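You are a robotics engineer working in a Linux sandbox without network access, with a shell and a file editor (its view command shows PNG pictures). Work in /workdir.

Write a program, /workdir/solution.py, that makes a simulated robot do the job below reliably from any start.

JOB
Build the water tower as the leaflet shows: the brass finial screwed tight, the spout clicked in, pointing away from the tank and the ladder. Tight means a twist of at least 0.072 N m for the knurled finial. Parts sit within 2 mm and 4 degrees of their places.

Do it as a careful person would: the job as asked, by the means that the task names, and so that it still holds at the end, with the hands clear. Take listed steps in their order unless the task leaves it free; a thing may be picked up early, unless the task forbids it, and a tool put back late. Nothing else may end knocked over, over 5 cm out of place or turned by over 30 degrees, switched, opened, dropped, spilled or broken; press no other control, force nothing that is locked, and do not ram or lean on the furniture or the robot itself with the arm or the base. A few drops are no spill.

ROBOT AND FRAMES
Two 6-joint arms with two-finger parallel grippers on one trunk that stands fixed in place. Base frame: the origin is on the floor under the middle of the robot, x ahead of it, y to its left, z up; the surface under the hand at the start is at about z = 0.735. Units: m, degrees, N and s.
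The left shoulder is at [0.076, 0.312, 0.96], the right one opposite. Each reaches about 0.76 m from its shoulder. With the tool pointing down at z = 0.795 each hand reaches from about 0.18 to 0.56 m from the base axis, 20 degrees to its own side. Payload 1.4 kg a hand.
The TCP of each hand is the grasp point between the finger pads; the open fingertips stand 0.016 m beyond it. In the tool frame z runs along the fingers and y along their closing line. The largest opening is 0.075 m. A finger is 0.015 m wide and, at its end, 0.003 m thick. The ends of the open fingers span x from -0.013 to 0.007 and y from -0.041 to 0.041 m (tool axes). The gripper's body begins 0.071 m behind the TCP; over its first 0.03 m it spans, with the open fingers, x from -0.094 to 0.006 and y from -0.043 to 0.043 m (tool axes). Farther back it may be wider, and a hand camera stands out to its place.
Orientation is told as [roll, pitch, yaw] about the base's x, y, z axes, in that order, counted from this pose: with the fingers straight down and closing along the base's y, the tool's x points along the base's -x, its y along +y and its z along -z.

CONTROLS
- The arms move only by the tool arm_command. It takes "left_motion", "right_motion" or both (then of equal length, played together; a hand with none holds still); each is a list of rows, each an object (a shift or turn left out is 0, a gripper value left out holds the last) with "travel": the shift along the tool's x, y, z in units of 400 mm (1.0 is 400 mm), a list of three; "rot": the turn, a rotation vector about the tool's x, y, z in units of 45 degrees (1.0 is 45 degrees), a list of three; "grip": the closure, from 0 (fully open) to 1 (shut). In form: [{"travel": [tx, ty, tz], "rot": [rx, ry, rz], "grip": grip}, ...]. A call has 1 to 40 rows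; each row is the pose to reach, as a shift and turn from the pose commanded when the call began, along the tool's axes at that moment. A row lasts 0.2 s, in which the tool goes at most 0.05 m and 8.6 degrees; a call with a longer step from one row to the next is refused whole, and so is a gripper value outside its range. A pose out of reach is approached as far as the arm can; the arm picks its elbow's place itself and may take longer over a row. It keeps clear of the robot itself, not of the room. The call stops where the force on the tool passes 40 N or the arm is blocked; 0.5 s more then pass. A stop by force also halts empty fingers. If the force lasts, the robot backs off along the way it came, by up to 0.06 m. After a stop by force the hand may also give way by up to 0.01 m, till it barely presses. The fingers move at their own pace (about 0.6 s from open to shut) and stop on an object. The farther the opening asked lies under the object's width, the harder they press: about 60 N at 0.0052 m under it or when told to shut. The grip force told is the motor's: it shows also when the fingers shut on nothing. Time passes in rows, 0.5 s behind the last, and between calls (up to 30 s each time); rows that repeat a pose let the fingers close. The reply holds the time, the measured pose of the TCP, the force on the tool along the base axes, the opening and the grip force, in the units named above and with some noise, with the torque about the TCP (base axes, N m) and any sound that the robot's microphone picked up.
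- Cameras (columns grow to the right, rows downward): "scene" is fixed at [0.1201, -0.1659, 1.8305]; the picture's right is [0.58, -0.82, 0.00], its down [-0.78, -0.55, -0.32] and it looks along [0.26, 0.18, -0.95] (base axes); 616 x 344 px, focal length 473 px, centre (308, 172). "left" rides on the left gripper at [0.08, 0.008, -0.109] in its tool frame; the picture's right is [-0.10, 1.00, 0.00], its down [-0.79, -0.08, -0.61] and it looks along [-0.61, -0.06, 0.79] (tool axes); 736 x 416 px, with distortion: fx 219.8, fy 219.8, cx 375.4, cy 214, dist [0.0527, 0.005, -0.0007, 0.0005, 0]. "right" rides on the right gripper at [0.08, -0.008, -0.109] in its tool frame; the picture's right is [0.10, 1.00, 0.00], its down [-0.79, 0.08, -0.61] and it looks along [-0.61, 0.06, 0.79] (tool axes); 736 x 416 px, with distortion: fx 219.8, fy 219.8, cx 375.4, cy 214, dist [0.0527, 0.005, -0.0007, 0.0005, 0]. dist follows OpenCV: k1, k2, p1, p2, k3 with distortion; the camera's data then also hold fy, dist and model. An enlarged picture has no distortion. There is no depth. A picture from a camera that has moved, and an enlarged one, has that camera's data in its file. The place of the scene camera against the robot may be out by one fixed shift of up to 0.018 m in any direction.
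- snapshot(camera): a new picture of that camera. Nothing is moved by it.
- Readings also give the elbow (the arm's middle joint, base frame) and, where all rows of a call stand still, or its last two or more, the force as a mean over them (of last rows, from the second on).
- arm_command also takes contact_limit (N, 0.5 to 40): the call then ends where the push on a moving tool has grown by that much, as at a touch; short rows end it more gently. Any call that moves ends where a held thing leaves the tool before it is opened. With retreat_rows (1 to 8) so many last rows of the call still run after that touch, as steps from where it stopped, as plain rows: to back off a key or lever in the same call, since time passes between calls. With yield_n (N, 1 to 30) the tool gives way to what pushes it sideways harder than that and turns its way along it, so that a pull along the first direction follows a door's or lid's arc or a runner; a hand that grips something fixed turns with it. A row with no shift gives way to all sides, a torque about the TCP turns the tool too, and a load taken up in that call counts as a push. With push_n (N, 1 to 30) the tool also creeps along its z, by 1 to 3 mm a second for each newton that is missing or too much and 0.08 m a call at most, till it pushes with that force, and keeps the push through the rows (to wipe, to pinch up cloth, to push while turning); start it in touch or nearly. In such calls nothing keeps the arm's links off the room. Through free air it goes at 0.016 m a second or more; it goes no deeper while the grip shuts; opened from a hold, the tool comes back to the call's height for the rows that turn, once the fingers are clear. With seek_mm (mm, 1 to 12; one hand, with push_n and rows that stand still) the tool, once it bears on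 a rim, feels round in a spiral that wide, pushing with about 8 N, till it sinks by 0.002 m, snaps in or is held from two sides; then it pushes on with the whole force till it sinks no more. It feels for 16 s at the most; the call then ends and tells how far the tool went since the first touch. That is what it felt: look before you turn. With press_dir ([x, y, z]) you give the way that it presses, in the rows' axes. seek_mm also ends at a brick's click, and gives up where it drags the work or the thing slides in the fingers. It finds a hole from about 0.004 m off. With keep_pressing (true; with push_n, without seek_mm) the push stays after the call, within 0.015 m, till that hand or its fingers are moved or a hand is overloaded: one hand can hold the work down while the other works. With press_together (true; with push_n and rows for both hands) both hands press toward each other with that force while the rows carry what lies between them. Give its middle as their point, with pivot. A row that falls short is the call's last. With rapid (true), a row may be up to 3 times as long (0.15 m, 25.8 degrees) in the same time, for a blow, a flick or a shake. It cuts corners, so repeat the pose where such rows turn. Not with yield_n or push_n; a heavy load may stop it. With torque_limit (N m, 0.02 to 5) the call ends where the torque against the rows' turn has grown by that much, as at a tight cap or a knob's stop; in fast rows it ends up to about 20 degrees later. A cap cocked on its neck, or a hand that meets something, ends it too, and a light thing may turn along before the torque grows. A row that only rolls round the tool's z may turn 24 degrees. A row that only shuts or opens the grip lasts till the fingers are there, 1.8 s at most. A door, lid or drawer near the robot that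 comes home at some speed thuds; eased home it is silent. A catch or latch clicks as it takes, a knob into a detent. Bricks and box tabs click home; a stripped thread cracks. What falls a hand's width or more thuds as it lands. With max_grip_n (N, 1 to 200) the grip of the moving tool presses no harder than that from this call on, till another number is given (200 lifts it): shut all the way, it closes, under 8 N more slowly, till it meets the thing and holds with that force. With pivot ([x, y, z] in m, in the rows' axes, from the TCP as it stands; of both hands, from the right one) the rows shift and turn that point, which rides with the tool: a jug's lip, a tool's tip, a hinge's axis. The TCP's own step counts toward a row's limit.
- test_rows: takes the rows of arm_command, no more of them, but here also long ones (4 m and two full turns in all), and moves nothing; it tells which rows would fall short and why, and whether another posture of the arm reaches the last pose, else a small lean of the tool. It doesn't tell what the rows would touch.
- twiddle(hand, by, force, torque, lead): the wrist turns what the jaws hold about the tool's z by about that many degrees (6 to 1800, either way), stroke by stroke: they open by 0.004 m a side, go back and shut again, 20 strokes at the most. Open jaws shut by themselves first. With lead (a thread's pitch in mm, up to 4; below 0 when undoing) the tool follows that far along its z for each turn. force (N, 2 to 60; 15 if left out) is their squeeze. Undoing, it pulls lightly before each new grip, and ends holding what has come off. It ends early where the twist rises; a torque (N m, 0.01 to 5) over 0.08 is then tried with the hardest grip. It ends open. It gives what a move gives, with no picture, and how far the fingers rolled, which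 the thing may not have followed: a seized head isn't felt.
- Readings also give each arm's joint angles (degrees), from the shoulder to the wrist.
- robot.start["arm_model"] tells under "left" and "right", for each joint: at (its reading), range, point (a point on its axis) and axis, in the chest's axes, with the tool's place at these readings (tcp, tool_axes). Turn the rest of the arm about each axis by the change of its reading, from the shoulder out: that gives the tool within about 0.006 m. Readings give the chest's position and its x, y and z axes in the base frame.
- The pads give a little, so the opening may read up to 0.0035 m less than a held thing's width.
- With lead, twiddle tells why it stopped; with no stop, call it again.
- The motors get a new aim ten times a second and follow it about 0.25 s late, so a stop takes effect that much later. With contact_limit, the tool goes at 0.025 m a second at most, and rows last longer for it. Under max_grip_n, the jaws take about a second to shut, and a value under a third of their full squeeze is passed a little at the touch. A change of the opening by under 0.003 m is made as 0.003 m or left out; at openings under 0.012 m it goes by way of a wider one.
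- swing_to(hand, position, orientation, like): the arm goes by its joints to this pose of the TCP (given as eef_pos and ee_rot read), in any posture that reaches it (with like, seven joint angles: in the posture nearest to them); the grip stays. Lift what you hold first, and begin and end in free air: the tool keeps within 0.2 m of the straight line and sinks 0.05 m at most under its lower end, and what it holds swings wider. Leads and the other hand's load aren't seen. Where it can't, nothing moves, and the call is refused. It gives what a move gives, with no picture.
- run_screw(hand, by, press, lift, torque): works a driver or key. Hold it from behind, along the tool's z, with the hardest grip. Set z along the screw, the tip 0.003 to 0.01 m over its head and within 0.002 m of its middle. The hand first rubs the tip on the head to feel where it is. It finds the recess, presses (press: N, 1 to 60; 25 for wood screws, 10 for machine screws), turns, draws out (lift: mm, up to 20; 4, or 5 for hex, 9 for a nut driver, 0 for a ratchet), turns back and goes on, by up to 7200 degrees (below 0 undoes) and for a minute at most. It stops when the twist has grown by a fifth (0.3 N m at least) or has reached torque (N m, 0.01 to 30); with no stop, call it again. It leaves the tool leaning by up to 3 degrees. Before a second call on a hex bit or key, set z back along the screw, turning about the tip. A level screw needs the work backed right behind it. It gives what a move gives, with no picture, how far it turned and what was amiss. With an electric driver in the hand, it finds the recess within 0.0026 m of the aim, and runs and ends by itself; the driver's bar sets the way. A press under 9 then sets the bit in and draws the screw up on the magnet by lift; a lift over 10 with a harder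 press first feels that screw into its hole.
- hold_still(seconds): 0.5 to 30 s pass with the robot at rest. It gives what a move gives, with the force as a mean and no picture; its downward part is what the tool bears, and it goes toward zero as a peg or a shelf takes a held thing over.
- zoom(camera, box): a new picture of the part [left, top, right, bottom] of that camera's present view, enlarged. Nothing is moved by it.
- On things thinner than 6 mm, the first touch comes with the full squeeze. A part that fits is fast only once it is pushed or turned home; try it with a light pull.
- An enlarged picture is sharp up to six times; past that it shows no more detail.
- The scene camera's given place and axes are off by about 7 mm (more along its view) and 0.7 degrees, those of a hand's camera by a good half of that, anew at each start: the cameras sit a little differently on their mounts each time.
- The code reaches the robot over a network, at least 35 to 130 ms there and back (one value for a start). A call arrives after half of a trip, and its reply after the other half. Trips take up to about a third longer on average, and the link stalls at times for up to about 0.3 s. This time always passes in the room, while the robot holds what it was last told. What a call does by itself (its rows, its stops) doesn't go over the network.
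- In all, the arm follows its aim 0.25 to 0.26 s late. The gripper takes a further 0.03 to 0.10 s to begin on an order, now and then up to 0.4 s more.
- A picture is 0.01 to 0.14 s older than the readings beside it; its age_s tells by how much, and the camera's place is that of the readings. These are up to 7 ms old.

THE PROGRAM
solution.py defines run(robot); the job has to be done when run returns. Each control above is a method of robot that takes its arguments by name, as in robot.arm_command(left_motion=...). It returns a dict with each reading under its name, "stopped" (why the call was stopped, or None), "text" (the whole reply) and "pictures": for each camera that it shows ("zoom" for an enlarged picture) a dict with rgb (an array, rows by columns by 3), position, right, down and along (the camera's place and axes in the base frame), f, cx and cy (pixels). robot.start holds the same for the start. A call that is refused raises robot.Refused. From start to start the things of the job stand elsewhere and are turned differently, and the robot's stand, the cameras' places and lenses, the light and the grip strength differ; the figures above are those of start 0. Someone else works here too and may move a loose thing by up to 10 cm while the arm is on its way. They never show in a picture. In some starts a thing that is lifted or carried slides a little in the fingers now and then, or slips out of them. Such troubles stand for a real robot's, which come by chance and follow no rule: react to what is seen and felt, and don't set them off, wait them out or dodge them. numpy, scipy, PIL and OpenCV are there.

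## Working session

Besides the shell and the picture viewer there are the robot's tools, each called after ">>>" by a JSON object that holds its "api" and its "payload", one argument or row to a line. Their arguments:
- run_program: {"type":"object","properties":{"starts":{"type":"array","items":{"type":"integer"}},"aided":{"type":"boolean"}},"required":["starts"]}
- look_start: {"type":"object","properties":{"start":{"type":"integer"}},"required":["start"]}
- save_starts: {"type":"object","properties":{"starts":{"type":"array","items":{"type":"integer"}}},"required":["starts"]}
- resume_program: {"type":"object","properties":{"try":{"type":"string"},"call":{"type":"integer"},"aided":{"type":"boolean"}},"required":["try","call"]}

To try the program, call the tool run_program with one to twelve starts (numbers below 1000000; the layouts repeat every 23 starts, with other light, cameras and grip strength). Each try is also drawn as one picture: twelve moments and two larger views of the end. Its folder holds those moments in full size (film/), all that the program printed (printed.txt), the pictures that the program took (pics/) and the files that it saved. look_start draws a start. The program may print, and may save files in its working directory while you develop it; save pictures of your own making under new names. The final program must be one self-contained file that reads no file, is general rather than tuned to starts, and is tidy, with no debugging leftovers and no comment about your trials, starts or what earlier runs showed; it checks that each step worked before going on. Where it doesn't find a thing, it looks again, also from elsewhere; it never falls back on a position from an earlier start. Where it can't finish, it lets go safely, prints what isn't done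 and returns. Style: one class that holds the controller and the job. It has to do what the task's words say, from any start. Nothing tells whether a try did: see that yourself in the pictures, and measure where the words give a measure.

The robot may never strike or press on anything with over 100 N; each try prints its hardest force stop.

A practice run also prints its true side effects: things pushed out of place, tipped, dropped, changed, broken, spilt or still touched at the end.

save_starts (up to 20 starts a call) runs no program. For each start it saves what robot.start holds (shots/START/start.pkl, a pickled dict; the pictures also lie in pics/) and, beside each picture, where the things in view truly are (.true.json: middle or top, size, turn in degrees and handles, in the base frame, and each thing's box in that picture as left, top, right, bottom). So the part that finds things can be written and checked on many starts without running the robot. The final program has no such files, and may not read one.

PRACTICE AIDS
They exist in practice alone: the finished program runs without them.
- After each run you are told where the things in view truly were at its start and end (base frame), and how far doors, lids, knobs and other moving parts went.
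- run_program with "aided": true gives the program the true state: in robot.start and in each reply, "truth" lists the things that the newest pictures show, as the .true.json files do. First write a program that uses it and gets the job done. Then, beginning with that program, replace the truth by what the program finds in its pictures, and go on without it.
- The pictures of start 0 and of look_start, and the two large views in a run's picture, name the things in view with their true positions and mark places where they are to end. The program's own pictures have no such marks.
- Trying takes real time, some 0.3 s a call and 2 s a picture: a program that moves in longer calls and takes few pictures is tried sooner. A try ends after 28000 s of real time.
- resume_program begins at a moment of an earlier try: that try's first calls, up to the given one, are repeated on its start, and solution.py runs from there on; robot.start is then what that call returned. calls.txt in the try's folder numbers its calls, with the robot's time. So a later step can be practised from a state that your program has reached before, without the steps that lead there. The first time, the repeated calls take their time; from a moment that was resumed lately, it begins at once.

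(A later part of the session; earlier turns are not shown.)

```bash
cd /workdir && cat src/d_arm.py src/e_models.py src/f_plan.py
```

```text
# ---------------------------------------------------------------- the arm's chain
# Joint vectors and poses come in batches here: q is (n, 6), poses are (n, 4, 4).

JOINTS = [0, 1, 3, 4, 5, 6]
# How far the links may lie from their readings: mount (6), joint zeros (6), flange (6), sag under gravity (4).
FLAW_MEAN = np.r_[np.zeros(18), 0.5, 0.6, 5.0, 3.7] * DEG
FLAW_SIGMA = np.r_[np.full(3, 25 * MM), 1.2 * DEG, 1.2 * DEG, 2 * DEG, np.array([0.5, 0.7, 0.7, 3, 3, 3]) * DEG,
                   np.full(3, 0.7 * MM), np.full(3, 0.25 * DEG), np.array([0.25, 0.35, 1.5, 2]) * DEG]

STIFFNESS = np.array([400, 400, 300, 45, 30, 30])


def turns_about(axis, angles):
    cross = skew(axis)
    return np.eye(3) + np.sin(angles)[:, None, None] * cross + (1 - np.cos(angles))[:, None, None] * cross @ cross


def signed_angle(a, b, axis):
    return np.arctan2(np.cross(a, b) @ axis, (a * b).sum(-1) - (a @ axis) * (b @ axis))


def chain(model, chest):
    """The joint axes of one arm in the robot's frame."""
    points = np.array(model["point"])[JOINTS] + chest
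    axes = unit(np.array(model["axis"])[JOINTS])
    home = pose(square_up(np.array(model["tool_axes"]).T), np.add(model["tcp"], chest))
    along = np.linalg.lstsq(np.c_[axes[4], -axes[5]], points[5] - points[4], rcond=None)[0]
    return SimpleNamespace(points=points, axes=axes, home=home, wrist=points[4] + along[0] * axes[4],
                           at=np.array(model["at"])[JOINTS] * DEG, limits=np.array(model["range"])[JOINTS] * DEG)


def forward(links, q):
    """Tool poses, and the points and axes of the joints."""
    q = np.atleast_2d(q)
    turn, place = np.tile(np.eye(3), (len(q), 1, 1)), np.zeros((len(q), 3))
    points, axes = [], []
    for point, axis, angles in zip(links.points, links.axes, (q - links.at).T):
        points.append(turn @ point + place)
        axes.append(turn @ axis)
        turn = turn @ turns_about(axis, angles)
        place = points[-1] - turn @ point
    tools = np.tile(np.eye(4), (len(q), 1, 1))
    tools[:, :3, :3], tools[:, :3, 3] = turn, place
    return tools @ links.home, np.stack(points, 1), np.stack(axes, 1)


def backward(links, tools):
    """Joint angles for tool poses; NaN where the arm is too short."""
    motion = tools @ inv(links.home)
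    points, axes = links.points, links.axes
    out = np.cross(axes[1], EZ)
    wrist = motion[:, :3, :3] @ links.wrist + motion[:, :3, 3] - points[0]
    yaw = signed_angle(out, wrist, axes[0])
    undo = turns_about(axes[0], -yaw)
    turn = undo @ motion[:, :3, :3]
    pitch = signed_angle(axes[5], turn @ axes[5], axes[1])
    undo_pitch = turns_about(axes[1], -pitch)
    turn = undo_pitch @ turn
    reach = np.einsum("nij,nj->ni", undo, wrist) + points[0] - (links.wrist - points[3]) @ undo_pitch - points[1]
    upper, fore = points[2] - points[1], points[3] - points[2]
    a, b, c = np.linalg.norm(upper), np.linalg.norm(fore), np.linalg.norm(reach, axis=1)
    cosine = (c * c - a * a - b * b) / (2 * a * b)
    bend = np.arccos(np.where(np.abs(cosine) <= 1, cosine, np.nan))
    shoulder = signed_angle(upper, reach, axes[1]) - np.arctan2(b * np.sin(bend), a + b * np.cos(bend))
    elbow = bend - signed_angle(upper, fore, axes[1])
    q = links.at + np.c_[yaw, shoulder, elbow, pitch - shoulder - elbow, signed_angle(axes[5], turn @ axes[5], axes[4]),
                         -signed_angle(axes[4], axes[4] @ turn, axes[5])]
    middle = links.limits.mean(1)
    return middle + wrap(q - middle, 2 * np.pi)


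def sag_loads(links, q):
    """Gravity's leverage on the four joints that give way under it."""
    tools, points, axes = forward(links, q)
    hand = points[:, 3] + 0.1 * tools[:, :3, 2]
    masses = [[(0.6, points[:, 2]), (1.0, points[:, 3]), (0.7, hand)], [(1.0, points[:, 3]), (0.7, hand)],
              [(1.0, hand)], [(1.0, hand)]]
    return np.stack([sum(m * (np.cross(p - points[:, j], -EZ) * axes[:, j]).sum(1) for m, p in load)
                     for j, load in enumerate(masses, 1)], 1)


def link_angles(links, flaws, q):
    return q + flaws[6:12] + np.pad(sag_loads(links, q) * flaws[18:], ((0, 0), (1, 1)))


def mount_pose(links, flaws, stand):
    shoulder = pose(None, links.points[0])
    return nudge(stand @ shoulder, flaws[:6]) @ inv(shoulder)


def true_tools(links, flaws, stand, q):
    """Where the tool really is on the board for these joint readings; stand is the robot's pose on the board."""
    tools = forward(links, link_angles(links, flaws, np.atleast_2d(q)))[0]
    return mount_pose(links, flaws, stand) @ tools @ nudge(np.eye(4), flaws[12:18])


def joint_readings(links, flaws, stand, tools):
    """The joint readings at which the tool really has these poses on the board."""
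    real = backward(links, inv(mount_pose(links, flaws, stand)) @ tools @ inv(nudge(np.eye(4), flaws[12:18])))
    q = real - flaws[6:12]
    return q + real - link_angles(links, flaws, q)


def gaps(frames, targets):
    turns = Rotation.from_matrix(targets[:, :3, :3] @ frames[:, :3, :3].transpose(0, 2, 1)).as_rotvec()
    return np.c_[targets[:, :3, 3] - frames[:, :3, 3], turns]


def flaw_rates(links, flaws, stand, q, mount):
    """Poses of a camera at 'mount' on the tool, and their change with each flaw."""
    eyes = true_tools(links, flaws, stand, q) @ mount
    rates = [gaps(eyes, true_tools(links, flaws + 1e-5 * e, stand, q) @ mount) / 1e-5 for e in np.eye(len(flaws))]
    return eyes, np.stack(rates, 2)


def calibrate(links, flaws, stand, mount, sightings):
    """The flaws that best explain the sightings, each (joint readings, seen camera pose, covariance)."""
    q, seen, covs = (np.array(column) for column in zip(*sightings))
    trust = np.linalg.inv(covs + spread(0.45, 0.08))
    known = np.diag(FLAW_SIGMA ** -2.0)
    for round_ in range(4):
        eyes, rates = flaw_rates(links, flaws, stand, q, mount)
        miss = gaps(eyes, seen)
        doubt = np.einsum("ni,nij,nj->n", miss, trust, miss) if round_ else np.zeros(len(q))
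        pulls = rates.transpose(0, 2, 1) @ trust / (1 + doubt / 25)[:, None, None]
        info = known + (pulls @ rates).sum(0)
        flaws = flaws + np.linalg.solve(info, np.einsum("nij,nj->i", pulls, miss) + known @ (FLAW_MEAN - flaws))
    return flaws, np.linalg.inv(info)
# ---------------------------------------------------------------- the gripper and the kit
# The board's frame has its origin under the tower's rod, on the board's top. A part's frame is at its foot.

def finger(side):
    """One finger with its pad in the plane y = 0; only its outline as the hand camera sees it is drawn."""
    def section(z, thickness):
        rear, pad = -7.4 - 0.805 * (15.7 - z), 0.029 * (15.7 - z)
        return np.array([(6.2, pad, z), (rear, pad, z), (6.2, thickness, z), (rear, pad + 1.5, z)]) * (1, side, 1)
    tip, knee, root = section(15.7, 2.7), section(-11.2, 7.55), section(-50, 23.9)
    lines = [(tip[2], knee[2]), (knee[2], root[2]), (tip[0], tip[2]), (tip[0], tip[1]), (tip[1], (knee[1] + root[1]) / 2)]
    facing = np.array([0.6, 0, -0.8])
    plate = [(x, side * y, z) for x in (-90, 6.2) for y in (2, 24) for z in (-72, -62)]
    pieces = [hull(np.vstack(pair), "finger", drawn=False) for pair in ((tip, knee), (knee, root), (root, plate))]
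    return shape(pieces, [(a * MM, b * MM, facing, facing, True) for a, b in lines])


def holder(x, y, wx, wy):
    return block((x - wx / 2 - 4.75, x + wx / 2 + 4.75), (y - wy / 2 - 4.75, y + wy / 2 + 4.75), (0, 6), "wood",
                 [(x, y, wx + 1.7, wy + 1.7, 0)])


FINGERS = {side: finger(side) for side in (-1, 1)}
PALM = shape([block((-94, 6), 100, (-118, -68), "finger"), block((-84, -5), 80, (-260, -118), "finger")], spacing=50)
BOARD_FRAME = np.eye(4)
LEG_SEATS = [(21, 23), (21, -23), (-21, 23), (-21, -23)]
LEG_HOLDERS = [(25, 155 + 45 * k) for k in range(4)]
LADDER_HOLDER, SHAFT_HOLDER, SPOUT_HOLDER = (-55, 300), (-55, 150), (-55, 215)
HOLDERS = [(centre, "leg") for centre in LEG_HOLDERS] + [(LADDER_HOLDER, "ladder"), (SPOUT_HOLDER, "spout")]
ROD_TOP, THREAD_START = 155.7, 153.7
BASE = shape([block(96, 150, (0, 14), "turf", [(x, y, 13.5, 13.5, 8) for x, y in LEG_SEATS]
                    + [(0, 0, 18.5, 18.5, 8), (0, -59, 16.5, 8.5, 8)])]
             + turned([(1.95, 8), (1.95, ROD_TOP - 1), (1.15, ROD_TOP)], "brass", 16))
FITTINGS = shape([block(sorted((s * 48.6, s * 56.6)), 90, (0, 5), "wood") for s in (-1, 1)]
                 + [block(48, sorted((s * 75.6, s * 83.6)), (0, 5), "wood") for s in (-1, 1)]
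                 + [holder(x, y, 13, 13) for x, y in LEG_HOLDERS]
                 + [holder(*LADDER_HOLDER, 16, 8), holder(*SHAFT_HOLDER, 18, 18), holder(*SPOUT_HOLDER, 12, 12)])
BOARD = shape([block((-165, 355), 760, (-9, 0), "board")], spacing=8)
LEAFLET = shape([hull([(x, y, z) for y in (-211, 211) for x, z in ((154, 0), (350, 0), (350, 266), (344, 266))], "paper")],
                spacing=8)


def plug(wx, wy, top, paint, bore=None):
    """A box on a slightly narrower nose, with a square bore down its middle if one is given."""
    return [block(wx - 2, wy - 2, (0, 1), paint), block(wx, wy, (1, top), paint, [(0, 0, bore, bore, 0)] if bore else ())]


SHAPES = {
    "shaft": shape(plug(18, 18, 62, "red", 5.4)),
    "leg": shape(plug(13, 13, 12, "grey") + [block(8.4, 8.4, (12, 62), "brown")]
                 + turned([(1.9, 62), (1.9, 65.7), (0.8, 68)], "brown", 12)),
    "deck": shape([block(58, 106, (0, 9), "tan", [(x, y, 5, 5, 0) for x, y in LEG_SEATS]
                         + [(0, 0, 5.4, 5.4, 0), (0, 43, 12.5, 12.5, 3)])]
                  + [block(sorted((s * 10, s * 29)), (-53, -50.5), (9, 14), "yellow") for s in (-1, 1)]),
    "tank": shape(turned([(27, 0), (27, 50)], "red"), ring(2.7, 50)),
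    "roof": shape(turned([(29.5, 0), (29.5, 8), (4, 20)], "green"), ring(2.7, 20)),
    "finial": shape(turned([(7, 0), (7.45, 1), (7.45, 10), (7, 11), (2.9, 13.1), (4.5, 16), (4.5, 17.7), (1.95, 20.2),
                            (0.45, 25.1)], "brass", 20), spacing=0.6),
    "ladder": shape(plug(16, 8, 12, "grey")
                    + [block(sorted((s * 5.4, s * 7)), 3, (12, 92), "white") for s in (-1, 1)]),
    "spout": shape(plug(12, 12, 24, "black") + tube((0, 0, 24), (0, 0, 47), 1.95, "black")
                   + tube((0, 4, 17.8), (0, 32, 28.8), 2.35, "white") + tube((0, 31, 30.3), (0, 34, 21.8), 2.35, "white"),
                   spacing=0.7),
}
# ---------------------------------------------------------------- grasps and resting poses

def leaning(azimuth, tilt):
    """A tool pose whose fingers lean from straight down by 'tilt' toward 'azimuth', with the camera trailing."""
    return spin(EZ, azimuth) @ spin(EY, -tilt) @ pose(DOWN)


def bite(face, tool):
    """How far within the pads' outline the best covered of these points lies, in millimetres."""
    x, _, z = carry(inv(tool), face).T / MM
    return np.min([15.7 - z, 6.2 - x, 0.78 * (x + 7.4 + 0.805 * (15.7 - z))], axis=0).max()


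def grasps(azimuths, width, face, heights, tilts, depths, penalty=0.0):
    """Tool poses in a part's frame, each with the part's width between the pads, the face gripped and a cost.

    The face is given by its breadth, its lowest and its highest point, in millimetres.
    """
    grid = np.array(list(itertools.product(np.linspace(-0.5, 0.5, 5) * face[0], [0], np.linspace(*face[1:], 25)))) * MM
    out = []
    for azimuth, height, tilt, depth in itertools.product(azimuths, heights, tilts, depths):
        tool = shift(z=height * MM) @ leaning(0, tilt) @ shift((0.3 * depth - 0.5) * MM, 0, (depth - 15.7) * MM)
        firmness = bite(grid, tool)
        cost = penalty + 8 * np.exp(-firmness / 1.8) + 0.012 * (height - heights[0]) + 0.003 * abs(tilt - 25)
        if firmness > 3:
            out.append((spin(EZ, azimuth) @ tool, width * MM, carry(spin(EZ, azimuth), grid), cost + 0.02 * max(9 - depth, 0)))
    return out


def resting(body, turn):
    """The part, turned like this, resting on the plane z = 0 with its middle over the origin."""
    middle = carry(turn, body.middle)
    return shift(-middle[0], -middle[1], -carry(turn, body.corners)[:, 2].min()) @ turn


def kind(name, symmetry, choices, turns, paints):
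    body = SHAPES[name]
    low, high = body.corners.min(0) / MM, body.corners.max(0) / MM
    tools, widths, faces, costs = (np.array(column) for column in zip(*choices))
    return SimpleNamespace(name=name, body=body, skin=skin(body), box=block(*zip(low, high), "any", drawn=False),
                           symmetry=symmetry, twins=np.array([spin(EZ, 360 * k / symmetry) for k in range(symmetry)]),
                           grasps=tools, widths=widths, faces=faces, costs=costs, paints=paints,
                           rests=[resting(body, turn) for turn in turns])


UPRIGHT, PRONE, SUPINE = np.eye(4), spin(EY, 90), spin(EY, -90)
ROUND = 24
STEEP, ASLANT, ANY_TILT = range(-30, 70, 10), range(-100, 100, 5), range(-140, 150, 10)
KINDS = {k.name: k for k in [
    kind("shaft", 4, grasps([0], 18, (18, 1, 62), (40, 50), ASLANT, (5, 12)), [UPRIGHT, PRONE], ["red"]),
    kind("leg", 4, grasps([0], 8.4, (8.4, 12, 62), (28, 36, 44, 52), ASLANT, (4, 9)), [UPRIGHT, PRONE], ["brown", "grey"]),
    kind("deck", 1, grasps([90, -90], 58, (24, 0, 9), (5,), STEEP, (-1, 0, 1.5, 3, 7)), [UPRIGHT], ["tan", "yellow"]),
    kind("tank", ROUND, grasps([0], 54, (6, 0, 50), (25, 36), ASLANT[::2], (12,)), [UPRIGHT, PRONE], ["red"]),
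    kind("roof", ROUND, grasps([0], 59, (6, 0, 8), (5,), STEEP, (-1.5, -0.7, 0, 1, 2, 3)), [UPRIGHT], ["green"]),
    kind("finial", ROUND, grasps([0], 15, (1, 1, 10), (5, 8), ANY_TILT, (1, 3, 5)), [UPRIGHT, PRONE], ["brass"]),
    kind("ladder", 2, grasps([90], 14, (3, 12, 92), (28, 40, 55), ASLANT[::2], (4, 9))
         + grasps([0], 3, (14, 12, 92), (28, 45, 65, 86), ASLANT[::2], (4, 9), 0.5), [UPRIGHT, spin(EX, 90)], ["white", "grey"]),
    kind("spout", 1, grasps([90, -90], 12, (12, 1, 24), (17,), range(-30, 90, 10), (2, 5))
         + grasps([0, 180], 3.9, (0, 24, 47), (37,), range(-130, 135, 5), (0.3, 1, 2, 3, 4.5), 0.5)
         + grasps([0, 180], 12, (12, 1, 14), (4, 7), range(-130, 135, 10), (2, 3, 4.5), 0.8), [PRONE, SUPINE, UPRIGHT], ["black", "white"]),
]}


# ---------------------------------------------------------------- clearance

# Convex pieces of the hand in the tool's frame, each with the extra room that it should be given.
HAND_BODY = [(block((-94, 6), 90, (-98, -68), "any", drawn=False), 2 * MM),
             (block((-92, -70), 30, (-118, -98), "any", drawn=False), 3 * MM),
             (block((-76, -13), 62, (-205, -98), "any", drawn=False), 3 * MM),
             (block((-13, 85), 24, (-138, -126), "any", drawn=False), 2 * MM),
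             (moved(block(25, 41, (-26, 0), "any", drawn=False), shift(0.08, 0, -0.109) @ spin(EY, -38)), 2 * MM)]
HAND_SPACE = hull([(x, side * y, z) for xs, y, z in (((-22, 18), 52, 28), ((-106, 115), 74, -62), ((-106, 115), 60, -160),
                                                      ((-95, 10), 55, -250)) for x in xs for side in (-1, 1)], "any", drawn=False)
PEDESTAL = block((-300, 178), 900, (700, 870), "any", drawn=False)
LINK_RADIUS = 45 * MM


def hand_solid(width, load=(), sides=(-1, 1)):
    """The hand at this opening, with the pieces that it carries, as stacked planes and as corner points."""
    pieces = [(moved(p, shift(y=side * width / 2)), 0.0) for side in sides for p in FINGERS[side].pieces]
    pieces += HAND_BODY + [(p, 0.0) for p in load]
    return SimpleNamespace(planes=np.vstack([p.planes - (0, 0, 0, room) for p, room in pieces]),
                           starts=np.cumsum([0] + [len(p.planes) for p, _ in pieces[:-1]]),
                           corners=np.vstack([p.corners for p, _ in pieces]),
                           rooms=np.concatenate([np.full(len(p.corners), room) for p, room in pieces]))


def wall_clearance(solid, tools, walls):
    corners = solid.corners @ tools[:, :3, :3].transpose(0, 2, 1) + tools[:, None, :3, 3]
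    return np.min([(depth_outside(planes, corners) - solid.rooms).min(1) for planes in walls], axis=0)


def point_clearance(solid, tool, points):
    local = (points - tool[:3, 3]) @ tool[:3, :3]
    low, high = solid.corners.min(0) - 20 * MM, solid.corners.max(0) + 20 * MM
    local = local[((local > low) & (local < high)).all(1)]
    if not len(local):
        return 20 * MM
    return np.maximum.reduceat(solid.planes[:, :3] @ local.T + solid.planes[:, 3:], solid.starts).min()


def joint_room(links, q):
    """Degrees left to the nearest joint limit or to the stretched arm; negative out of reach."""
    upper, fore = np.diff(links.points[1:4], axis=0)
    bend = q[:, 2] - links.at[2] + signed_angle(upper, fore, links.axes[1])
    room = np.c_[q - links.limits[:, 0], links.limits[:, 1] - q, (bend - 12 * DEG) / 2].min(1) / DEG
    return np.nan_to_num(room, nan=-1.0)


def between(start, end, step, turn=4.0):
    """Poses on the straight way to 'end', at most 'step' metres and 'turn' degrees apart."""
    way = gap(start, end)
    count = int(np.ceil(max(np.linalg.norm(way[:3]) / step, np.linalg.norm(way[3:]) / (turn * DEG), 1)))
    return [nudge(start, way * (k + 1) / count) for k in range(count)]


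def backed_off(tool, distance):
    """The tool drawn back along the fingers and upward."""
    away = EZ - tool[:3, 2]
    return shift(*(distance * unit(away - tool[:3, 1] * (away @ tool[:3, 1])))) @ tool


def tipped(frame, toward, lean, offset, height):
    """The frame leaned by some degrees and shifted by some millimetres toward a side, and raised."""
    return nudge(frame, np.r_[(offset * toward + height * EZ) * MM, np.cross(EZ, toward) * lean * DEG])


def on_rod(frame):
    """Whether a part at this pose is threaded on the rod."""
    return np.linalg.norm(frame[:2, 3]) < 6 * MM and frame[2, 3] < (ROD_TOP + 1) * MM and frame[2, 2] > 0.9


BASE_SKIN, FITTINGS_SKIN, FINGERLESS = skin(BASE), skin(FITTINGS), hand_solid(0, sides=())
# The table beside the board holds other people's things.
CLUTTER = [block((-200, 600), (-1000, -520), (-9, 90), "any", drawn=False),
           block((130, 600), (430, 1000), (-9, 300), "any", drawn=False)]
JOINT_LEVERS = np.array([0.45, 0.45, 0.35, 0.22, 0.18, 0.12])
HOVER = 45 * MM
REGRASP_COST = 3.0


def resample(way, step):
    """Joint angles along a chain of straight joint moves, with the rough distance that the hand has gone."""
    marks = np.r_[0, np.cumsum(np.linalg.norm(np.diff(way, axis=0) * JOINT_LEVERS, axis=1) + 1e-9)]
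    along = np.linspace(0, marks[-1], int(marks[-1] / step) + 2)
    return np.stack([np.interp(along, marks, column) for column in way.T], 1), along


def opening_for(width):
    return min(max(width + 7 * MM, 13 * MM), 75 * MM)


def standoff(station):
    """How far beside and above a station's way in the free travel ends."""
    return 8 * MM if station.pose[2, 3] + station.rise > ROD_TOP * MM else 35 * MM


def settled(part_kind, frame):
    """The pose, spun about a lying round part's own axis so that its y axis is level."""
    if part_kind.symmetry != ROUND or frame[2, 2] > 0.7:
        return frame
    return frame @ spin(EZ, np.arctan2(frame[2, 1], frame[2, 0]) / DEG)


def least_spun(part_kind, frame, like):
    """Among the poses that look the same as 'frame', the one nearest to 'like'."""
    turn = frame[:3, :3].T @ like[:3, :3]
    spun = np.arctan2(turn[1, 0] - turn[0, 1], turn[0, 0] + turn[1, 1]) / DEG
    period = 360 / part_kind.symmetry
    return frame @ spin(EZ, spun if part_kind.symmetry == ROUND else period * round(spun / period))


def free_places(points, part_kind, rest, yaws):
    """For each yaw and each patch of the board, the resting pose that is farthest from these points, and how far."""
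    step, corner = 3 * MM, np.array([-0.165, -0.378])
    free = np.ones((106, 253), np.uint8)
    free[[0, -1]] = free[:, [0, -1]] = 0
    cells = np.clip(np.rint((points[:, :2] - corner) / step).astype(int), 0, np.subtract(free.shape, 1))
    free[cells[:, 0], cells[:, 1]] = 0
    distance = cv2.distanceTransform(free, cv2.DIST_L2, 5) * step
    for yaw in yaws:
        frame = spin(EZ, yaw) @ rest
        cells = np.rint(carry(frame, part_kind.skin)[:, :2] / step).astype(np.int32)
        half = np.abs(cells).max()
        footprint = np.zeros((2 * half + 1,) * 2, np.uint8)
        cv2.fillConvexPoly(footprint, cv2.convexHull(cells[:, ::-1] + half), 1)
        room = cv2.erode(distance, footprint)
        for i, j in itertools.product(range(0, 104, 26), range(0, 252, 28)):
            patch = room[i:i + 26, j:j + 28]
            if patch.max() > 9 * MM:
                cell = np.add(np.unravel_index(patch.argmax(), patch.shape), (i, j))
                yield shift(*(corner + step * cell)) @ frame, patch.max()


def grasp_nodes(stations, twins, tools, widths):
    """Every grasp at every station that keeps the hand off the board: station, grasp, tool pose and cost."""
    local = (twins[:, None] @ tools).reshape(-1, 4, 4)
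    grasp = np.tile(np.arange(len(tools)), len(twins))
    solids = {width: hand_solid(opening_for(width)) for width in set(widths)}
    usable, columns = {}, []
    for k, station in enumerate(stations):
        level = tuple(station.pose[2].round(5))
        if level not in usable:
            frames, height = station.pose @ local, np.zeros(len(local))
            floor = [np.array([[0, 0, 1, -ground(station.pose[:3, 3])]])]
            for width, solid in solids.items():
                height[widths[grasp] == width] = wall_clearance(solid, frames[widths[grasp] == width], floor)
            lean, belly = np.abs(frames[:, 2, 1]), wall_clearance(FINGERLESS, frames, floor)
            chosen = np.flatnonzero((height > 0.6 * MM) & (lean < 0.3) & (frames[:, 2, 2] < 0.2))
            usable[level] = chosen, (3 * lean[chosen] + 2 * np.exp(-height[chosen] / (1.2 * MM))
                                     + 2 * np.exp(-belly[chosen] / (4 * MM)))
        chosen, cost = usable[level]
        columns.append((np.full(len(chosen), k), grasp[chosen], station.pose @ local[chosen], cost + station.cost))
    return SimpleNamespace(**dict(zip(("place", "grasp", "tools", "cost"), map(np.concatenate, zip(*columns)))))


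def cheapest_chain(place, mode, cost, mode_costs, stations, held):
    """Nodes that alternately take and put the part, from station 1 (or the mode held) to station 0, and their cost."""
    left = np.r_[0.0, np.full(stations - 1, np.inf)]
    for _ in range(4 if stations > 2 else 1):
        put = cost + np.where(place == 1, np.inf, left[place])
        carried = np.full(len(mode_costs), np.inf)
        np.minimum.at(carried, mode, put)
        take = np.where(mode == held, np.inf, cost + (carried + mode_costs)[mode])
        np.minimum.at(left, place, take)
    total = left[1] if held < 0 else carried[held] + mode_costs[held]
    nodes, here, now = [], 1, held
    while np.isfinite(total) and here != 0:
        if now < 0:
            nodes.append(np.where(place == here, take, np.inf).argmin())
            now = mode[nodes[-1]]
        nodes.append(np.where(mode == now, put, np.inf).argmin())
        here, now = place[nodes[-1]], -1
    return nodes, total
```

```bash
cd /workdir && cat src/g_find.py src/h1_motion.py
```

```text
# ---------------------------------------------------------------- finding things by colour and outline

# Ranges of log(red / green), log(blue / green) and log(green), all relative to the blue board.
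PAINTS = {"red": ((0.60, -0.70, -2.5), (1.50, -0.10, 0.3)), "brown": ((0.35, -0.70, -2.2), (0.80, -0.25, -0.4)),
          "tan": ((0.34, -0.80, -1.4), (0.62, -0.42, 0.5)), "yellow": ((0.20, -2.50, -1.0), (0.60, -0.70, 0.8)),
          "green": ((-0.12, -0.36, -1.5), (0.14, -0.10, -0.1)), "brass": ((0.15, -2.50, -1.8), (0.65, -0.52, 0.9)),
          "black": ((0.08, -0.26, -2.2), (0.32, 0.02, -0.45)), "grey": ((0.12, -0.40, -1.0), (0.34, -0.10, 0.5)),
          "white": ((0.10, -0.28, -0.5), (0.32, -0.05, 0.9))}


def bluish(colours):
    return np.abs(np.log(np.maximum(colours[..., 2], 1) / np.maximum(colours[..., 0], 1)) - 0.48) < 0.27


def locate_board(views, height):
    """Where the tower's rod stands in the robot's frame, from the blue in these pictures."""
    step = 6 * MM
    x, y = np.meshgrid(np.arange(0.0, 1.1, step), np.arange(-0.8, 0.8, step), indexing="ij")
    points = np.stack([x, y, 0 * x + height], -1)
    blue = np.zeros(x.shape, bool)
    for view in views:
        local = carry(inv(view.eye), points)
        pixels = project(view, local)
        blue |= (local[..., 2] > 0.05) & in_picture(view, pixels) & bluish(sample(view.image, pixels))
    low, high = BOARD.corners.min(0), BOARD.corners.max(0)
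    u, v = np.meshgrid(*(np.arange(low[k] - 8 * step, high[k] + 8 * step, step) for k in (0, 1)), indexing="ij")
    board = (u > low[0]) & (u < high[0]) & (v > low[1]) & (v < high[1])
    covered = ((np.abs(u) < 0.048) & (np.abs(v) < 0.075)) | ((u > 0.154) & (np.abs(v) < 0.211))
    template = np.where(board & ~covered, 1.0, -1.0).astype(np.float32)
    match = cv2.matchTemplate(blue.astype(np.float32), template, cv2.TM_CCORR)
    i, j = np.unravel_index(match.argmax(), match.shape)
    return np.array([x[i, j] - u[0, 0], y[i, j] - v[0, 0], height])


def board_tint(view, eye):
    """The board's colour in this picture, or None if too little of it shows."""
    points = np.mgrid[-0.15:0.15:0.012, -0.36:0.36:0.012, 0:1].reshape(3, -1).T
    local = carry(inv(eye), points)
    pixels = project(view, local)
    pixels = pixels[(local[:, 2] > 0.05) & in_picture(view, pixels)]
    colours = sample(view.image, pixels[None])[0] if len(pixels) else np.zeros((0, 3))
    colours = colours[bluish(colours)]
    return np.median(colours, axis=0) if len(colours) > 60 else None


def painted(view, tint, paints):
    logs = np.log(np.maximum(view.image, 3) / tint).astype(np.float32)
    tones = np.dstack([logs[..., 0] - logs[..., 1], logs[..., 2] - logs[..., 1], logs[..., 1]])
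    return np.any([cv2.inRange(tones, *PAINTS[paint]) > 0 for paint in paints], axis=0)


def on_plane(view, eye, pixels, height):
    """Where the pixels' rays meet a level plane; rays that miss it end far off."""
    rays = sight(view, pixels) @ eye[:3, :3].T
    reach = (height - eye[2, 3]) / np.minimum(rays[:, 2], -1e-6)
    return eye[:3, 3] + rays * np.where(reach > 0, np.minimum(reach, 9.0), 9.0)[:, None]


def ground(point):
    """Height of the board or the table under this point."""
    return 0.0 if point[0] > -0.168 and abs(point[1]) < 0.381 else -9 * MM


def unexplained(view, eye, mask, known, height):
    """The mask without the pixels that show known things or lie outside the work area."""
    out = np.zeros(mask.shape, bool)
    if len(rows):
        points = on_plane(view, eye, np.c_[columns, rows], height)
        keep = np.flatnonzero((np.abs(points[:, 0] - 0.04) < 0.225 + height) & (np.abs(points[:, 1]) < 0.5))
        keep = keep[~hidden(on_plane(view, eye, np.c_[columns, rows][keep], 0.0), eye[:3, 3], known)]
        out[rows[keep], columns[keep]] = True
    return out


def colour_spots(view, eye, tint, part_kind, known):
    """Places of patches in the part's main colour, each with how far its size is from the part's."""
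    height = carry(part_kind.rests[0], part_kind.body.middle)[2]
    mask = unexplained(view, eye, painted(view, tint, part_kind.paints[:1]), known, height)
    mask = cv2.morphologyEx(mask.astype(np.uint8), cv2.MORPH_OPEN, np.ones((3, 3), np.uint8))
    mask = cv2.morphologyEx(mask, cv2.MORPH_CLOSE, np.ones((5, 5), np.uint8))
    _, _, stats, centres = cv2.connectedComponentsWithStats(mask)
    spots = []
    for area, centre in zip(stats[1:, 4], centres[1:]):
        point = on_plane(view, eye, centre, height)[0]
        drawn = silhouette(view, eye, part_kind.body, shift(*point[:2]) @ part_kind.rests[0])
        ratio = area / max(drawn[0].sum(), 1)
        if 0.12 < ratio < 4:
            spots.append((point, abs(np.log(ratio / 0.8))))
    return spots


def silhouette(view, eye, body, frame, scale=1.0):
    """A mask of the thing as the camera sees it, and the pixel of the mask's corner."""
    local = inv(eye) @ frame
    outlines = [np.clip(project(view, carry(local, p.corners)), -2000, 2000) * scale for p in body.pieces]
    corner = np.floor(np.vstack(outlines).min(0))
    size = np.ceil(np.vstack(outlines).max(0) - corner).astype(int) + 1
    mask = np.zeros(size[::-1], np.uint8)
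    for points in outlines:
        cv2.fillConvexPoly(mask, cv2.convexHull(((points - corner) * 8).astype(np.int32)), 1, shift=3)
    return mask, corner


def likely_poses(view, eye, tint, part_kind, spot, known, count=5):
    """Resting poses near the spot whose silhouettes best cover the part's colours, with the share covered."""
    body = part_kind.body
    size = np.ptp(body.corners, axis=0).max() * view.f[0] / np.linalg.norm(spot - eye[:3, 3])
    scale, pad = min(1.0, 70 / size), 120
    colour = painted(view, tint, part_kind.paints)
    value = np.where(colour, 0.15, -1.0) + 0.85 * unexplained(view, eye, colour, known, spot[2])
    value = np.pad(cv2.resize(value.astype(np.float32), None, fx=scale, fy=scale, interpolation=cv2.INTER_AREA), pad,
                   constant_values=-0.3)
    reach, found = int(0.6 * size * scale) + 4, []
    for rest in part_kind.rests:
        period = 360 // part_kind.symmetry if rest[2, 2] > 0.9 else 360
        for yaw in range(0, period, 15):
            frame = shift(spot[0], spot[1], ground(spot)) @ spin(EZ, yaw) @ rest
            mask, corner = silhouette(view, eye, body, frame, scale)
            left, top = np.maximum(corner.astype(int) + pad - reach, 0)
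            window = value[top:top + mask.shape[0] + 2 * reach, left:left + mask.shape[1] + 2 * reach]
            if window.shape[0] < mask.shape[0] or window.shape[1] < mask.shape[1]:
                continue
            _, best, _, at = cv2.minMaxLoc(cv2.matchTemplate(window, mask.astype(np.float32), cv2.TM_CCORR))
            middle = carry(frame, body.middle)
            pixel = project(view, carry(inv(eye), middle)) + (np.add(at, (left, top)) - pad - corner) / scale
            moved_to = on_plane(view, eye, pixel, middle[2])[0]
            found.append((best, shift(*(moved_to - middle)) @ frame, 0.5 + 0.5 * best / mask.sum()))
    found.sort(key=lambda row: -row[0])
    return [(frame, share) for best, frame, share in found[:count] if best > 0.7 * found[0][0] and share > 0.55]


def sunk_in_base(part_kind, frame):
    return depth_outside(BASE.pieces[0].planes, carry(frame, part_kind.skin)).min() < -3 * MM


def at_rest(part_kind, frame):
    """The pose that a part seen about here must have, standing in a holder or on a level face, and the doubt about it."""
    for centre, name in HOLDERS:
        held = least_spun(part_kind, shift(*np.multiply(centre, MM)), frame)
        if name == part_kind.name and np.linalg.norm(gap(frame, held) * (1, 1, 1, 0.05, 0.05, 0)) < 5 * MM:
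            return held @ spin(EZ, 90 * round(heading((inv(held) @ frame)[:2, 0]) / 90)), spread(0.6, (0.7, 0.7, 2.5))
    ups = [(rest @ twin)[2, :3] for rest in part_kind.rests for twin in part_kind.twins]
    up = frame[:3, :3] @ max(ups, key=lambda direction: direction @ frame[2, :3])
    middle = pose(None, carry(frame, part_kind.body.middle))
    level = middle @ pose(rot(np.cross(up, EZ))) @ inv(middle) @ frame
    height = carry(level, part_kind.body.corners)[:, 2].min() - ground(middle[:3, 3])
    if angle(up, EZ) > 5 or abs(height) > 4 * MM:
        return frame, spread(2, 3)
    return shift(z=-height) @ level, spread((2.5, 2.5, 0.6), (0.7, 0.7, 4))


def fit_part(views, part_kind, frame, cov, blockers, tries=10):
    """The fit of one part near this pose, with the pose that it gives."""
    found = fit(views, [(part_kind.body, frame)], carry(frame, part_kind.body.middle), cov, blockers, 320, tries)
    found.pose = found.motion @ frame
    return found
# ---------------------------------------------------------------- the builder

BOARD_HEIGHT = 0.744
WIDEST = 75 * MM
SQUEEZE = 40.0
STROKE = 140
TWIST = 0.12
GAZE = unit(np.array([-0.36, 0.0, 0.93]))
# Where to look for parts: hand, point on the board (mm), turn away from the arm's plane and tilt (degrees).
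VANTAGES = [("right", (-40, -250), -20, 0), ("left", (-30, 230), 15, 0), ("right", (0, -150), 35, 25),
            ("left", (-30, 80), -35, 25), ("right", (-40, -40), -25, 20), ("left", (40, 150), 35, 30),
            ("right", (40, -300), 25, 15), ("left", (-60, 330), -40, 5), ("right", (-110, -300), 60, -10),
            ("left", (-100, 0), 0, 0), ("right", (80, -60), 20, 10), ("left", (80, 60), -10, 15)]


class TowerBuilder:
    """Holds the controller of both arms and the steps of the job. All poses are in the board's frame."""

    def __init__(self, robot):
        self.robot = robot
        self.clicks = 0
        self.berth = 25 * MM
        self.rng = np.random.default_rng(0)
        start = robot.start
        views = {name: lens(picture) for name, picture in start["pictures"].items()}
        self.stand = shift(*-locate_board(views.values(), BOARD_HEIGHT))
        self.hands = {name: SimpleNamespace(
            name=name, links=chain(start["arm_model"][name], start["chest position"]), flaws=FLAW_MEAN.copy(),
            doubt=np.diag(FLAW_SIGMA ** 2), sightings=[], drift=np.eye(4), optics=views[name], tint=None, grip=0.0,
            part=None, hold=None, span=0.0, parked=False, sure=False) for name in ("right", "left")}
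        self.take_readings(start)
        for hand in self.hands.values():
            hand.aim = hand.read
            hand.mount = inv(hand.read) @ hand.optics.eye
        self.parts = [self.new_part("shaft", None, (0, 0, 8), (ROD_TOP, 14))]
        self.parts += [self.new_part("leg", home, (*seat, 8), (14,)) for home, seat in zip(LEG_HOLDERS, LEG_SEATS)]
        self.parts += [self.new_part("deck", None, (0, 0, 70), (ROD_TOP, 76)),
                       self.new_part("tank", None, (0, 0, 79), (ROD_TOP,)),
                       self.new_part("roof", None, (0, 0, 129), (ROD_TOP,)),
                       self.new_part("finial", None, (0, 0, 149), (ROD_TOP,)),
                       self.new_part("ladder", LADDER_HOLDER, (0, -59, 8), (14,)),
                       self.new_part("spout", None, (0, 43, 73), (79,))]

    @staticmethod
    def new_part(name, home, seat, mouths):
        """A part with its seat in the tower and the heights at which its foot meets a hole or the rod (mm)."""
        return SimpleNamespace(kind=KINDS[name], pose=None if home is None else shift(home[0] * MM, home[1] * MM),
                               seat=shift(*np.multiply(seat, MM)), mouths=np.multiply(mouths, MM), fitted=False,
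                               fast=name not in ("finial", "spout"), last_pose=None)

    # ------------------------------------------------------------ readings and motion

    def take_readings(self, reply):
        self.clicks += any("heard" in line and "click" in line for line in reply["text"].splitlines())
        for name, hand in self.hands.items():
            turn = Rotation.from_euler("xyz", reply[name + "_ee_rot"], degrees=True).as_matrix()
            hand.read = pose(turn @ DOWN, reply[name + "_eef_pos"])
            hand.q = backward(hand.links, hand.read[None])[0]
            if np.isnan(hand.q).any():
                hand.q = np.array(reply[name + "_joint angles"])[JOINTS] * DEG
            hand.width = reply[name + "_gripper_width"]
            hand.force = np.array(reply[name + "_wrist_force"])
            hand.torque = np.array(reply[name + "_wrist_torque"])

    def tools(self, hand, q):
        return hand.drift @ true_tools(hand.links, hand.flaws, self.stand, q)

    def tool(self, hand):
        return self.tools(hand, hand.q)[0]

    def joints(self, hand, tools):
        return joint_readings(hand.links, hand.flaws, self.stand, inv(hand.drift) @ np.reshape(tools, (-1, 4, 4)))

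    def held_pose(self, hand):
        return self.tool(hand) @ hand.hold

    def aimed(self, hand):
        """The pose that the hand is being told to hold."""
        q = backward(hand.links, hand.aim[None])
        return self.tools(hand, hand.q if np.isnan(q).any() else q)[0]

    def play(self, hand, aims, **options):
        """Commands the hand through poses given as the robot reads them."""
        hand.parked, aims = False, list(aims)
        while aims:
            steps = [gap(np.eye(4), inv(hand.aim) @ aim) for aim in aims[:40]]
            steps = list(itertools.takewhile(lambda step: np.linalg.norm(step[3:]) < 160 * DEG, steps))
            rows = [{"travel": list(s[:3] / 0.4), "rot": list(s[3:] / (45 * DEG)), "grip": hand.grip} for s in steps]
            reply = self.robot.arm_command(**{hand.name + "_motion": rows}, **options)
            self.take_readings(reply)
            hand.aim, aims = aims[len(rows) - 1], aims[len(rows):]
            if reply["stopped"] or "out of reach" in reply["text"]:
                hand.aim = hand.read
                if "torque_limit" in options and "torque grew" in (reply["stopped"] or ""):
                    break
                self.berth += 20 * MM * ("other arm" in reply["text"])
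                raise RuntimeError(f"the {hand.name} hand was stopped: {reply['stopped'] or 'out of reach'}")
        return reply

    def glide(self, hand, targets, step=8 * MM, **options):
        """Moves the tool in straight lines through the targets."""
        tools = [self.aimed(hand)]
        for target in targets:
            tools += between(tools[-1], target, step)
        q = self.joints(hand, tools[1:])
        if joint_room(hand.links, q).min() < 0:
            raise RuntimeError(f"the {hand.name} hand cannot reach that far")
        return self.play(hand, forward(hand.links, q)[0], **options)

    def set_jaws(self, hand, opening, squeeze=SQUEEZE):
        hand.grip = float(np.clip(1 - opening / WIDEST, 0, 1))
        self.play(hand, [hand.aim] * (1 if opening else 4), max_grip_n=squeeze)

    def other(self, hand):
        return self.hands["left" if hand.name == "right" else "right"]

    def holder(self, part):
        return next((hand for hand in self.hands.values() if hand.part is part), None)

    def loose_things(self, without=None):
        return [p for p in self.parts if p.pose is not None and p is not without and not self.holder(p)]

    def arm_space(self, hand, q):
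        """Planes of the solids that the hand and its forearm take up in this posture."""
        joints = carry(mount_pose(hand.links, hand.flaws, self.stand), forward(hand.links, q)[1][0])
        forearm = hull([joints[k] / MM + 55 * sign * axis for k in (2, 3) for sign in (-1, 1) for axis in np.eye(3)],
                       "any", drawn=False)
        return [moved(HAND_SPACE, self.tools(hand, q)[0]).planes, forearm.planes]

    def obstacles(self, hand, without=None):
        """Points on everything small, and the planes of the large solids."""
        points = [BASE_SKIN, FITTINGS_SKIN] + [carry(p.pose, p.kind.skin) for p in self.loose_things(without)]
        walls = [BOARD.pieces[0].planes, np.array([[0, 0, 1, 9 * MM]]), LEAFLET.pieces[0].planes,
                 moved(PEDESTAL, self.stand).planes] + [solid.planes for solid in CLUTTER]
        if hand is not None:
            other = self.other(hand)
            walls += self.arm_space(other, other.q)
            points += [carry(self.held_pose(other), other.part.kind.skin)] if other.part else []
        return np.vstack(points), walls

    def clearances(self, hand, solid, q, obstacles):
        """The room round the hand and the forearm in each of these postures, one at a time."""
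        points, walls = obstacles
        tools = self.tools(hand, q)
        joints = carry(mount_pose(hand.links, hand.flaws, self.stand), forward(hand.links, q)[1])
        balls = np.stack([joints[:, 4], joints[:, 3], 0.75 * joints[:, 3] + 0.25 * joints[:, 2]], 1)
        room = np.minimum(wall_clearance(solid, tools, walls),
                          np.min([depth_outside(w, balls).min(1) for w in walls], axis=0) - LINK_RADIUS)
        for tool, centres, least in zip(tools, balls, room):
            high = points[points[:, 2] > centres[:, 2].min() - LINK_RADIUS - 20 * MM]
            links = np.linalg.norm(high[:, None] - centres, axis=2).min(initial=1.0) - LINK_RADIUS
            yield min(least, links, point_clearance(solid, tool, points))

    def loaded(self, hand):
        return hand_solid(hand.width, [moved(hand.part.kind.box, hand.hold)] if hand.part else [])

    def way_out(self, hand, solid, q, obstacles):
        """A posture a short straight move from this one where the hand has more room, or the posture itself."""
        tool, here = self.tools(hand, q)[0], next(self.clearances(hand, solid, q[None], obstacles))
        back = unit(np.cross(EZ, tool[:3, 1]))
        best, most = q, here + 2 * MM
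        for slope in np.arange(-20, 111, 26) * DEG if here < 18 * MM else ():
            steps = np.outer((8, 16, 24, 32), np.cos(slope) * back + np.sin(slope) * EZ) * MM
            way = self.joints(hand, [shift(*step) @ tool for step in steps])
            rooms = list(self.clearances(hand, solid, way, obstacles)) if joint_room(hand.links, way).min() > 1 else [-1]
            if min(rooms) > here - 1 * MM and rooms[-1] > most:
                best, most = way[-1], rooms[-1]
        return best

    def route(self, hand, end, margin=18 * MM):
        """Joint angles along a way to 'end' that keeps the margin except close to its ends, and the room on the way."""
        solid, obstacles = self.loaded(hand), self.obstacles(hand)
        ends = np.array([self.way_out(hand, solid, q, obstacles) for q in (hand.q, end)])
        first, last = (min(room, margin) - 1 * MM for room in self.clearances(hand, solid, ends, obstacles))
        ways = [ends]
        for count, aside, back in ((1, 0.04, 0), (2, 0.04, 0), (2, 0.04, 0), (1, 0.09, 0.12), (2, 0.06, 0.12)) * 80:
            shares = np.sort(self.rng.uniform(-0.2, 1.2, count)).clip(0, 1)[:, None]
            tools = self.tools(hand, ends[0] + shares * (ends[1] - ends[0]))
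            tools[:, :3, 3] += np.c_[self.rng.normal(0, aside, (count, 2)), self.rng.uniform(0, 0.18 - back, count)]
            tools[:, :3, 3] -= tools[:, :3, 2] * self.rng.uniform(0, back, (count, 1))
            vias = np.clip(self.joints(hand, tools), hand.links.limits[:, 0] + 0.06, hand.links.limits[:, 1] - 0.06)
            if joint_room(hand.links, vias).min() > 1:
                ways.append(np.vstack([ends[0], vias, ends[1]]))
        ways.sort(key=lambda way: np.linalg.norm(np.diff(way, axis=0) * JOINT_LEVERS, axis=1).sum())
        for way in ways:
            q, along = resample(way, 9 * MM)
            need = np.minimum(margin, np.minimum(first + 0.2 * along, last + 0.2 * (along[-1] - along)))
            order = self.rng.permutation(len(q))
            if all(room >= least for room, least in zip(self.clearances(hand, solid, q[order], obstacles), need[order])):
                q = resample(np.vstack([hand.q, way, end]), 1 * MM)[0]
                rooms = list(self.clearances(hand, solid, q[::8], obstacles))
                return q, minimum_filter1d(np.repeat(rooms, 8)[:len(q)], 50)
        return None

    def travel(self, hand, way):
        """Moves the arm along a route, slowly where there is little room."""
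        if way is None:
            raise RuntimeError(f"no free way for the {hand.name} hand")
        q, rooms = way
        aims, hand.drift, hand.sure = forward(hand.links, q)[0], np.eye(4), False
        steps = np.linalg.norm(gaps(aims[:-1], aims[1:]).reshape(-1, 2, 3), axis=2) / (34 * MM, 6.5 * DEG)
        clock = np.r_[0, np.cumsum(steps.max(1) / np.clip(rooms[1:] / (20 * MM), 0.5, 1) ** 2)]
        ticks = np.r_[np.cumsum([0.3, 0.6]), np.arange(1.8, clock[-1] - 1.1, 0.9), clock[-1] - np.array([1.1, 0.5, 0.15, 0, 0])]
        self.play(hand, aims[np.searchsorted(clock, np.sort(ticks.clip(0, clock[-1])))])
        hand.aim = nudge(hand.aim, 0.3 * gap(hand.aim, hand.read))

    def park(self, hand):
        if not hand.parked:
            side = 1 if hand.name == "left" else -1
            rest = shift(0.25, side * 0.47, 1.0) @ leaning(side * 40, 15)
            end = backward(hand.links, rest[None])[0]
            self.travel(hand, self.route(hand, end) or self.route(hand, end, 7 * MM))
            hand.parked = True

    def go(self, hand, tool):
        self.park(self.other(hand))
        end = self.joints(hand, hand.drift @ tool)
        if joint_room(hand.links, end)[0] < 0:
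            raise RuntimeError(f"the {hand.name} hand cannot reach that far")
        self.travel(hand, self.route(hand, end[0]) or self.route(hand, end[0], 9 * MM))

    @staticmethod
    def gazing(hand, point, azimuth, tilt, distance):
        """The tool pose whose camera looks at the point from this far, past the fingers."""
        return shift(*point) @ leaning(azimuth, tilt) @ shift(*(-hand.mount[:3, 3] - GAZE * distance))

    def face(self, hand, point, turn, tilt, distance, room):
        """Brings the hand's camera to look at a point, from as near the wanted side as the arm can."""
        self.park(self.other(hand))
        azimuth = heading(point - carry(self.stand, hand.links.points[0])) + turn
        options = sorted(itertools.product(range(-90, 91, 15), range(-20, 50, 10), (1, 1.15, 1.3, 1.5)),
                         key=lambda o: abs(o[0]) + 2 * abs(o[1]) + 150 * (o[2] - 1))
        q = self.joints(hand, [self.gazing(hand, point, azimuth + a, tilt + t, distance * d) for a, t, d in options])
        q = q[joint_room(hand.links, q) > 5]
        for end, free in zip(q, self.clearances(hand, self.loaded(hand), q, self.obstacles(hand))):
            if free > 15 * MM and self.tools(hand, end)[0, 2, 3] > room:
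                return self.travel(hand, self.route(hand, end))
        raise RuntimeError(f"the {hand.name} hand finds no place to look from")

    def posts(self, worker, frames):
        """Postures from which the other hand's camera sees the held part's foot at these poses, the best first."""
        hand, part = self.other(worker), worker.part
        tools = [frame @ inv(worker.hold) for frame in frames]
        middle = np.mean([frame[:3, 3] for frame in frames], axis=0)
        options = np.array(list(itertools.product(range(-150, 160, 10), range(10, 70, 10), (0.26, 0.3, 0.34, 0.38))))
        posts = np.array([self.gazing(hand, middle, *option) for option in options])
        q = self.joints(hand, posts)
        usable = joint_room(hand.links, q) > 5
        options, q, eyes = options[usable], q[usable], (posts[usable] @ hand.mount)[:, :3, 3]
        foot = part.kind.skin[part.kind.skin[:, 2] < 14 * MM][::3]
        standing = [(BASE, BOARD_FRAME, 0.0)] + [(p.kind.body, p.pose, 2 * MM) for p in self.loose_things()]
        own_sight = unit(frames[0][:3, 3] - (tools[0] @ worker.mount)[:3, 3])
        cost = 3 * (unit(frames[0][:3, 3] - eyes) @ own_sight) ** 2 + 0.01 * np.abs(options[:, 1] - 35) + 5 * options[:, 2]
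        for frame, tool in zip(frames, tools):
            things = standing + self.hand_things(tool, worker.width, 1 * MM)
            cost += [3 / len(frames) * hidden(carry(frame, foot), eye, things).mean() for eye in eyes]
        work = self.joints(worker, tools + [backed_off(tools[-1], HOVER), shift(z=20 * MM) @ tools[0]])
        work = np.vstack([work[~np.isnan(work).any(1)], worker.q])
        points, walls = self.obstacles(hand)
        walls += [planes for posture in work for planes in self.arm_space(worker, posture)]
        q, solid, tools = q[np.argsort(cost)], hand_solid(opening_for(worker.span)), self.tools(worker, work)
        for end, room in zip(q, self.clearances(hand, hand_solid(WIDEST), q, (points, walls))):
            if room > 15 * MM and wall_clearance(solid, tools, self.arm_space(hand, end)).min() > self.berth:
                yield end
```

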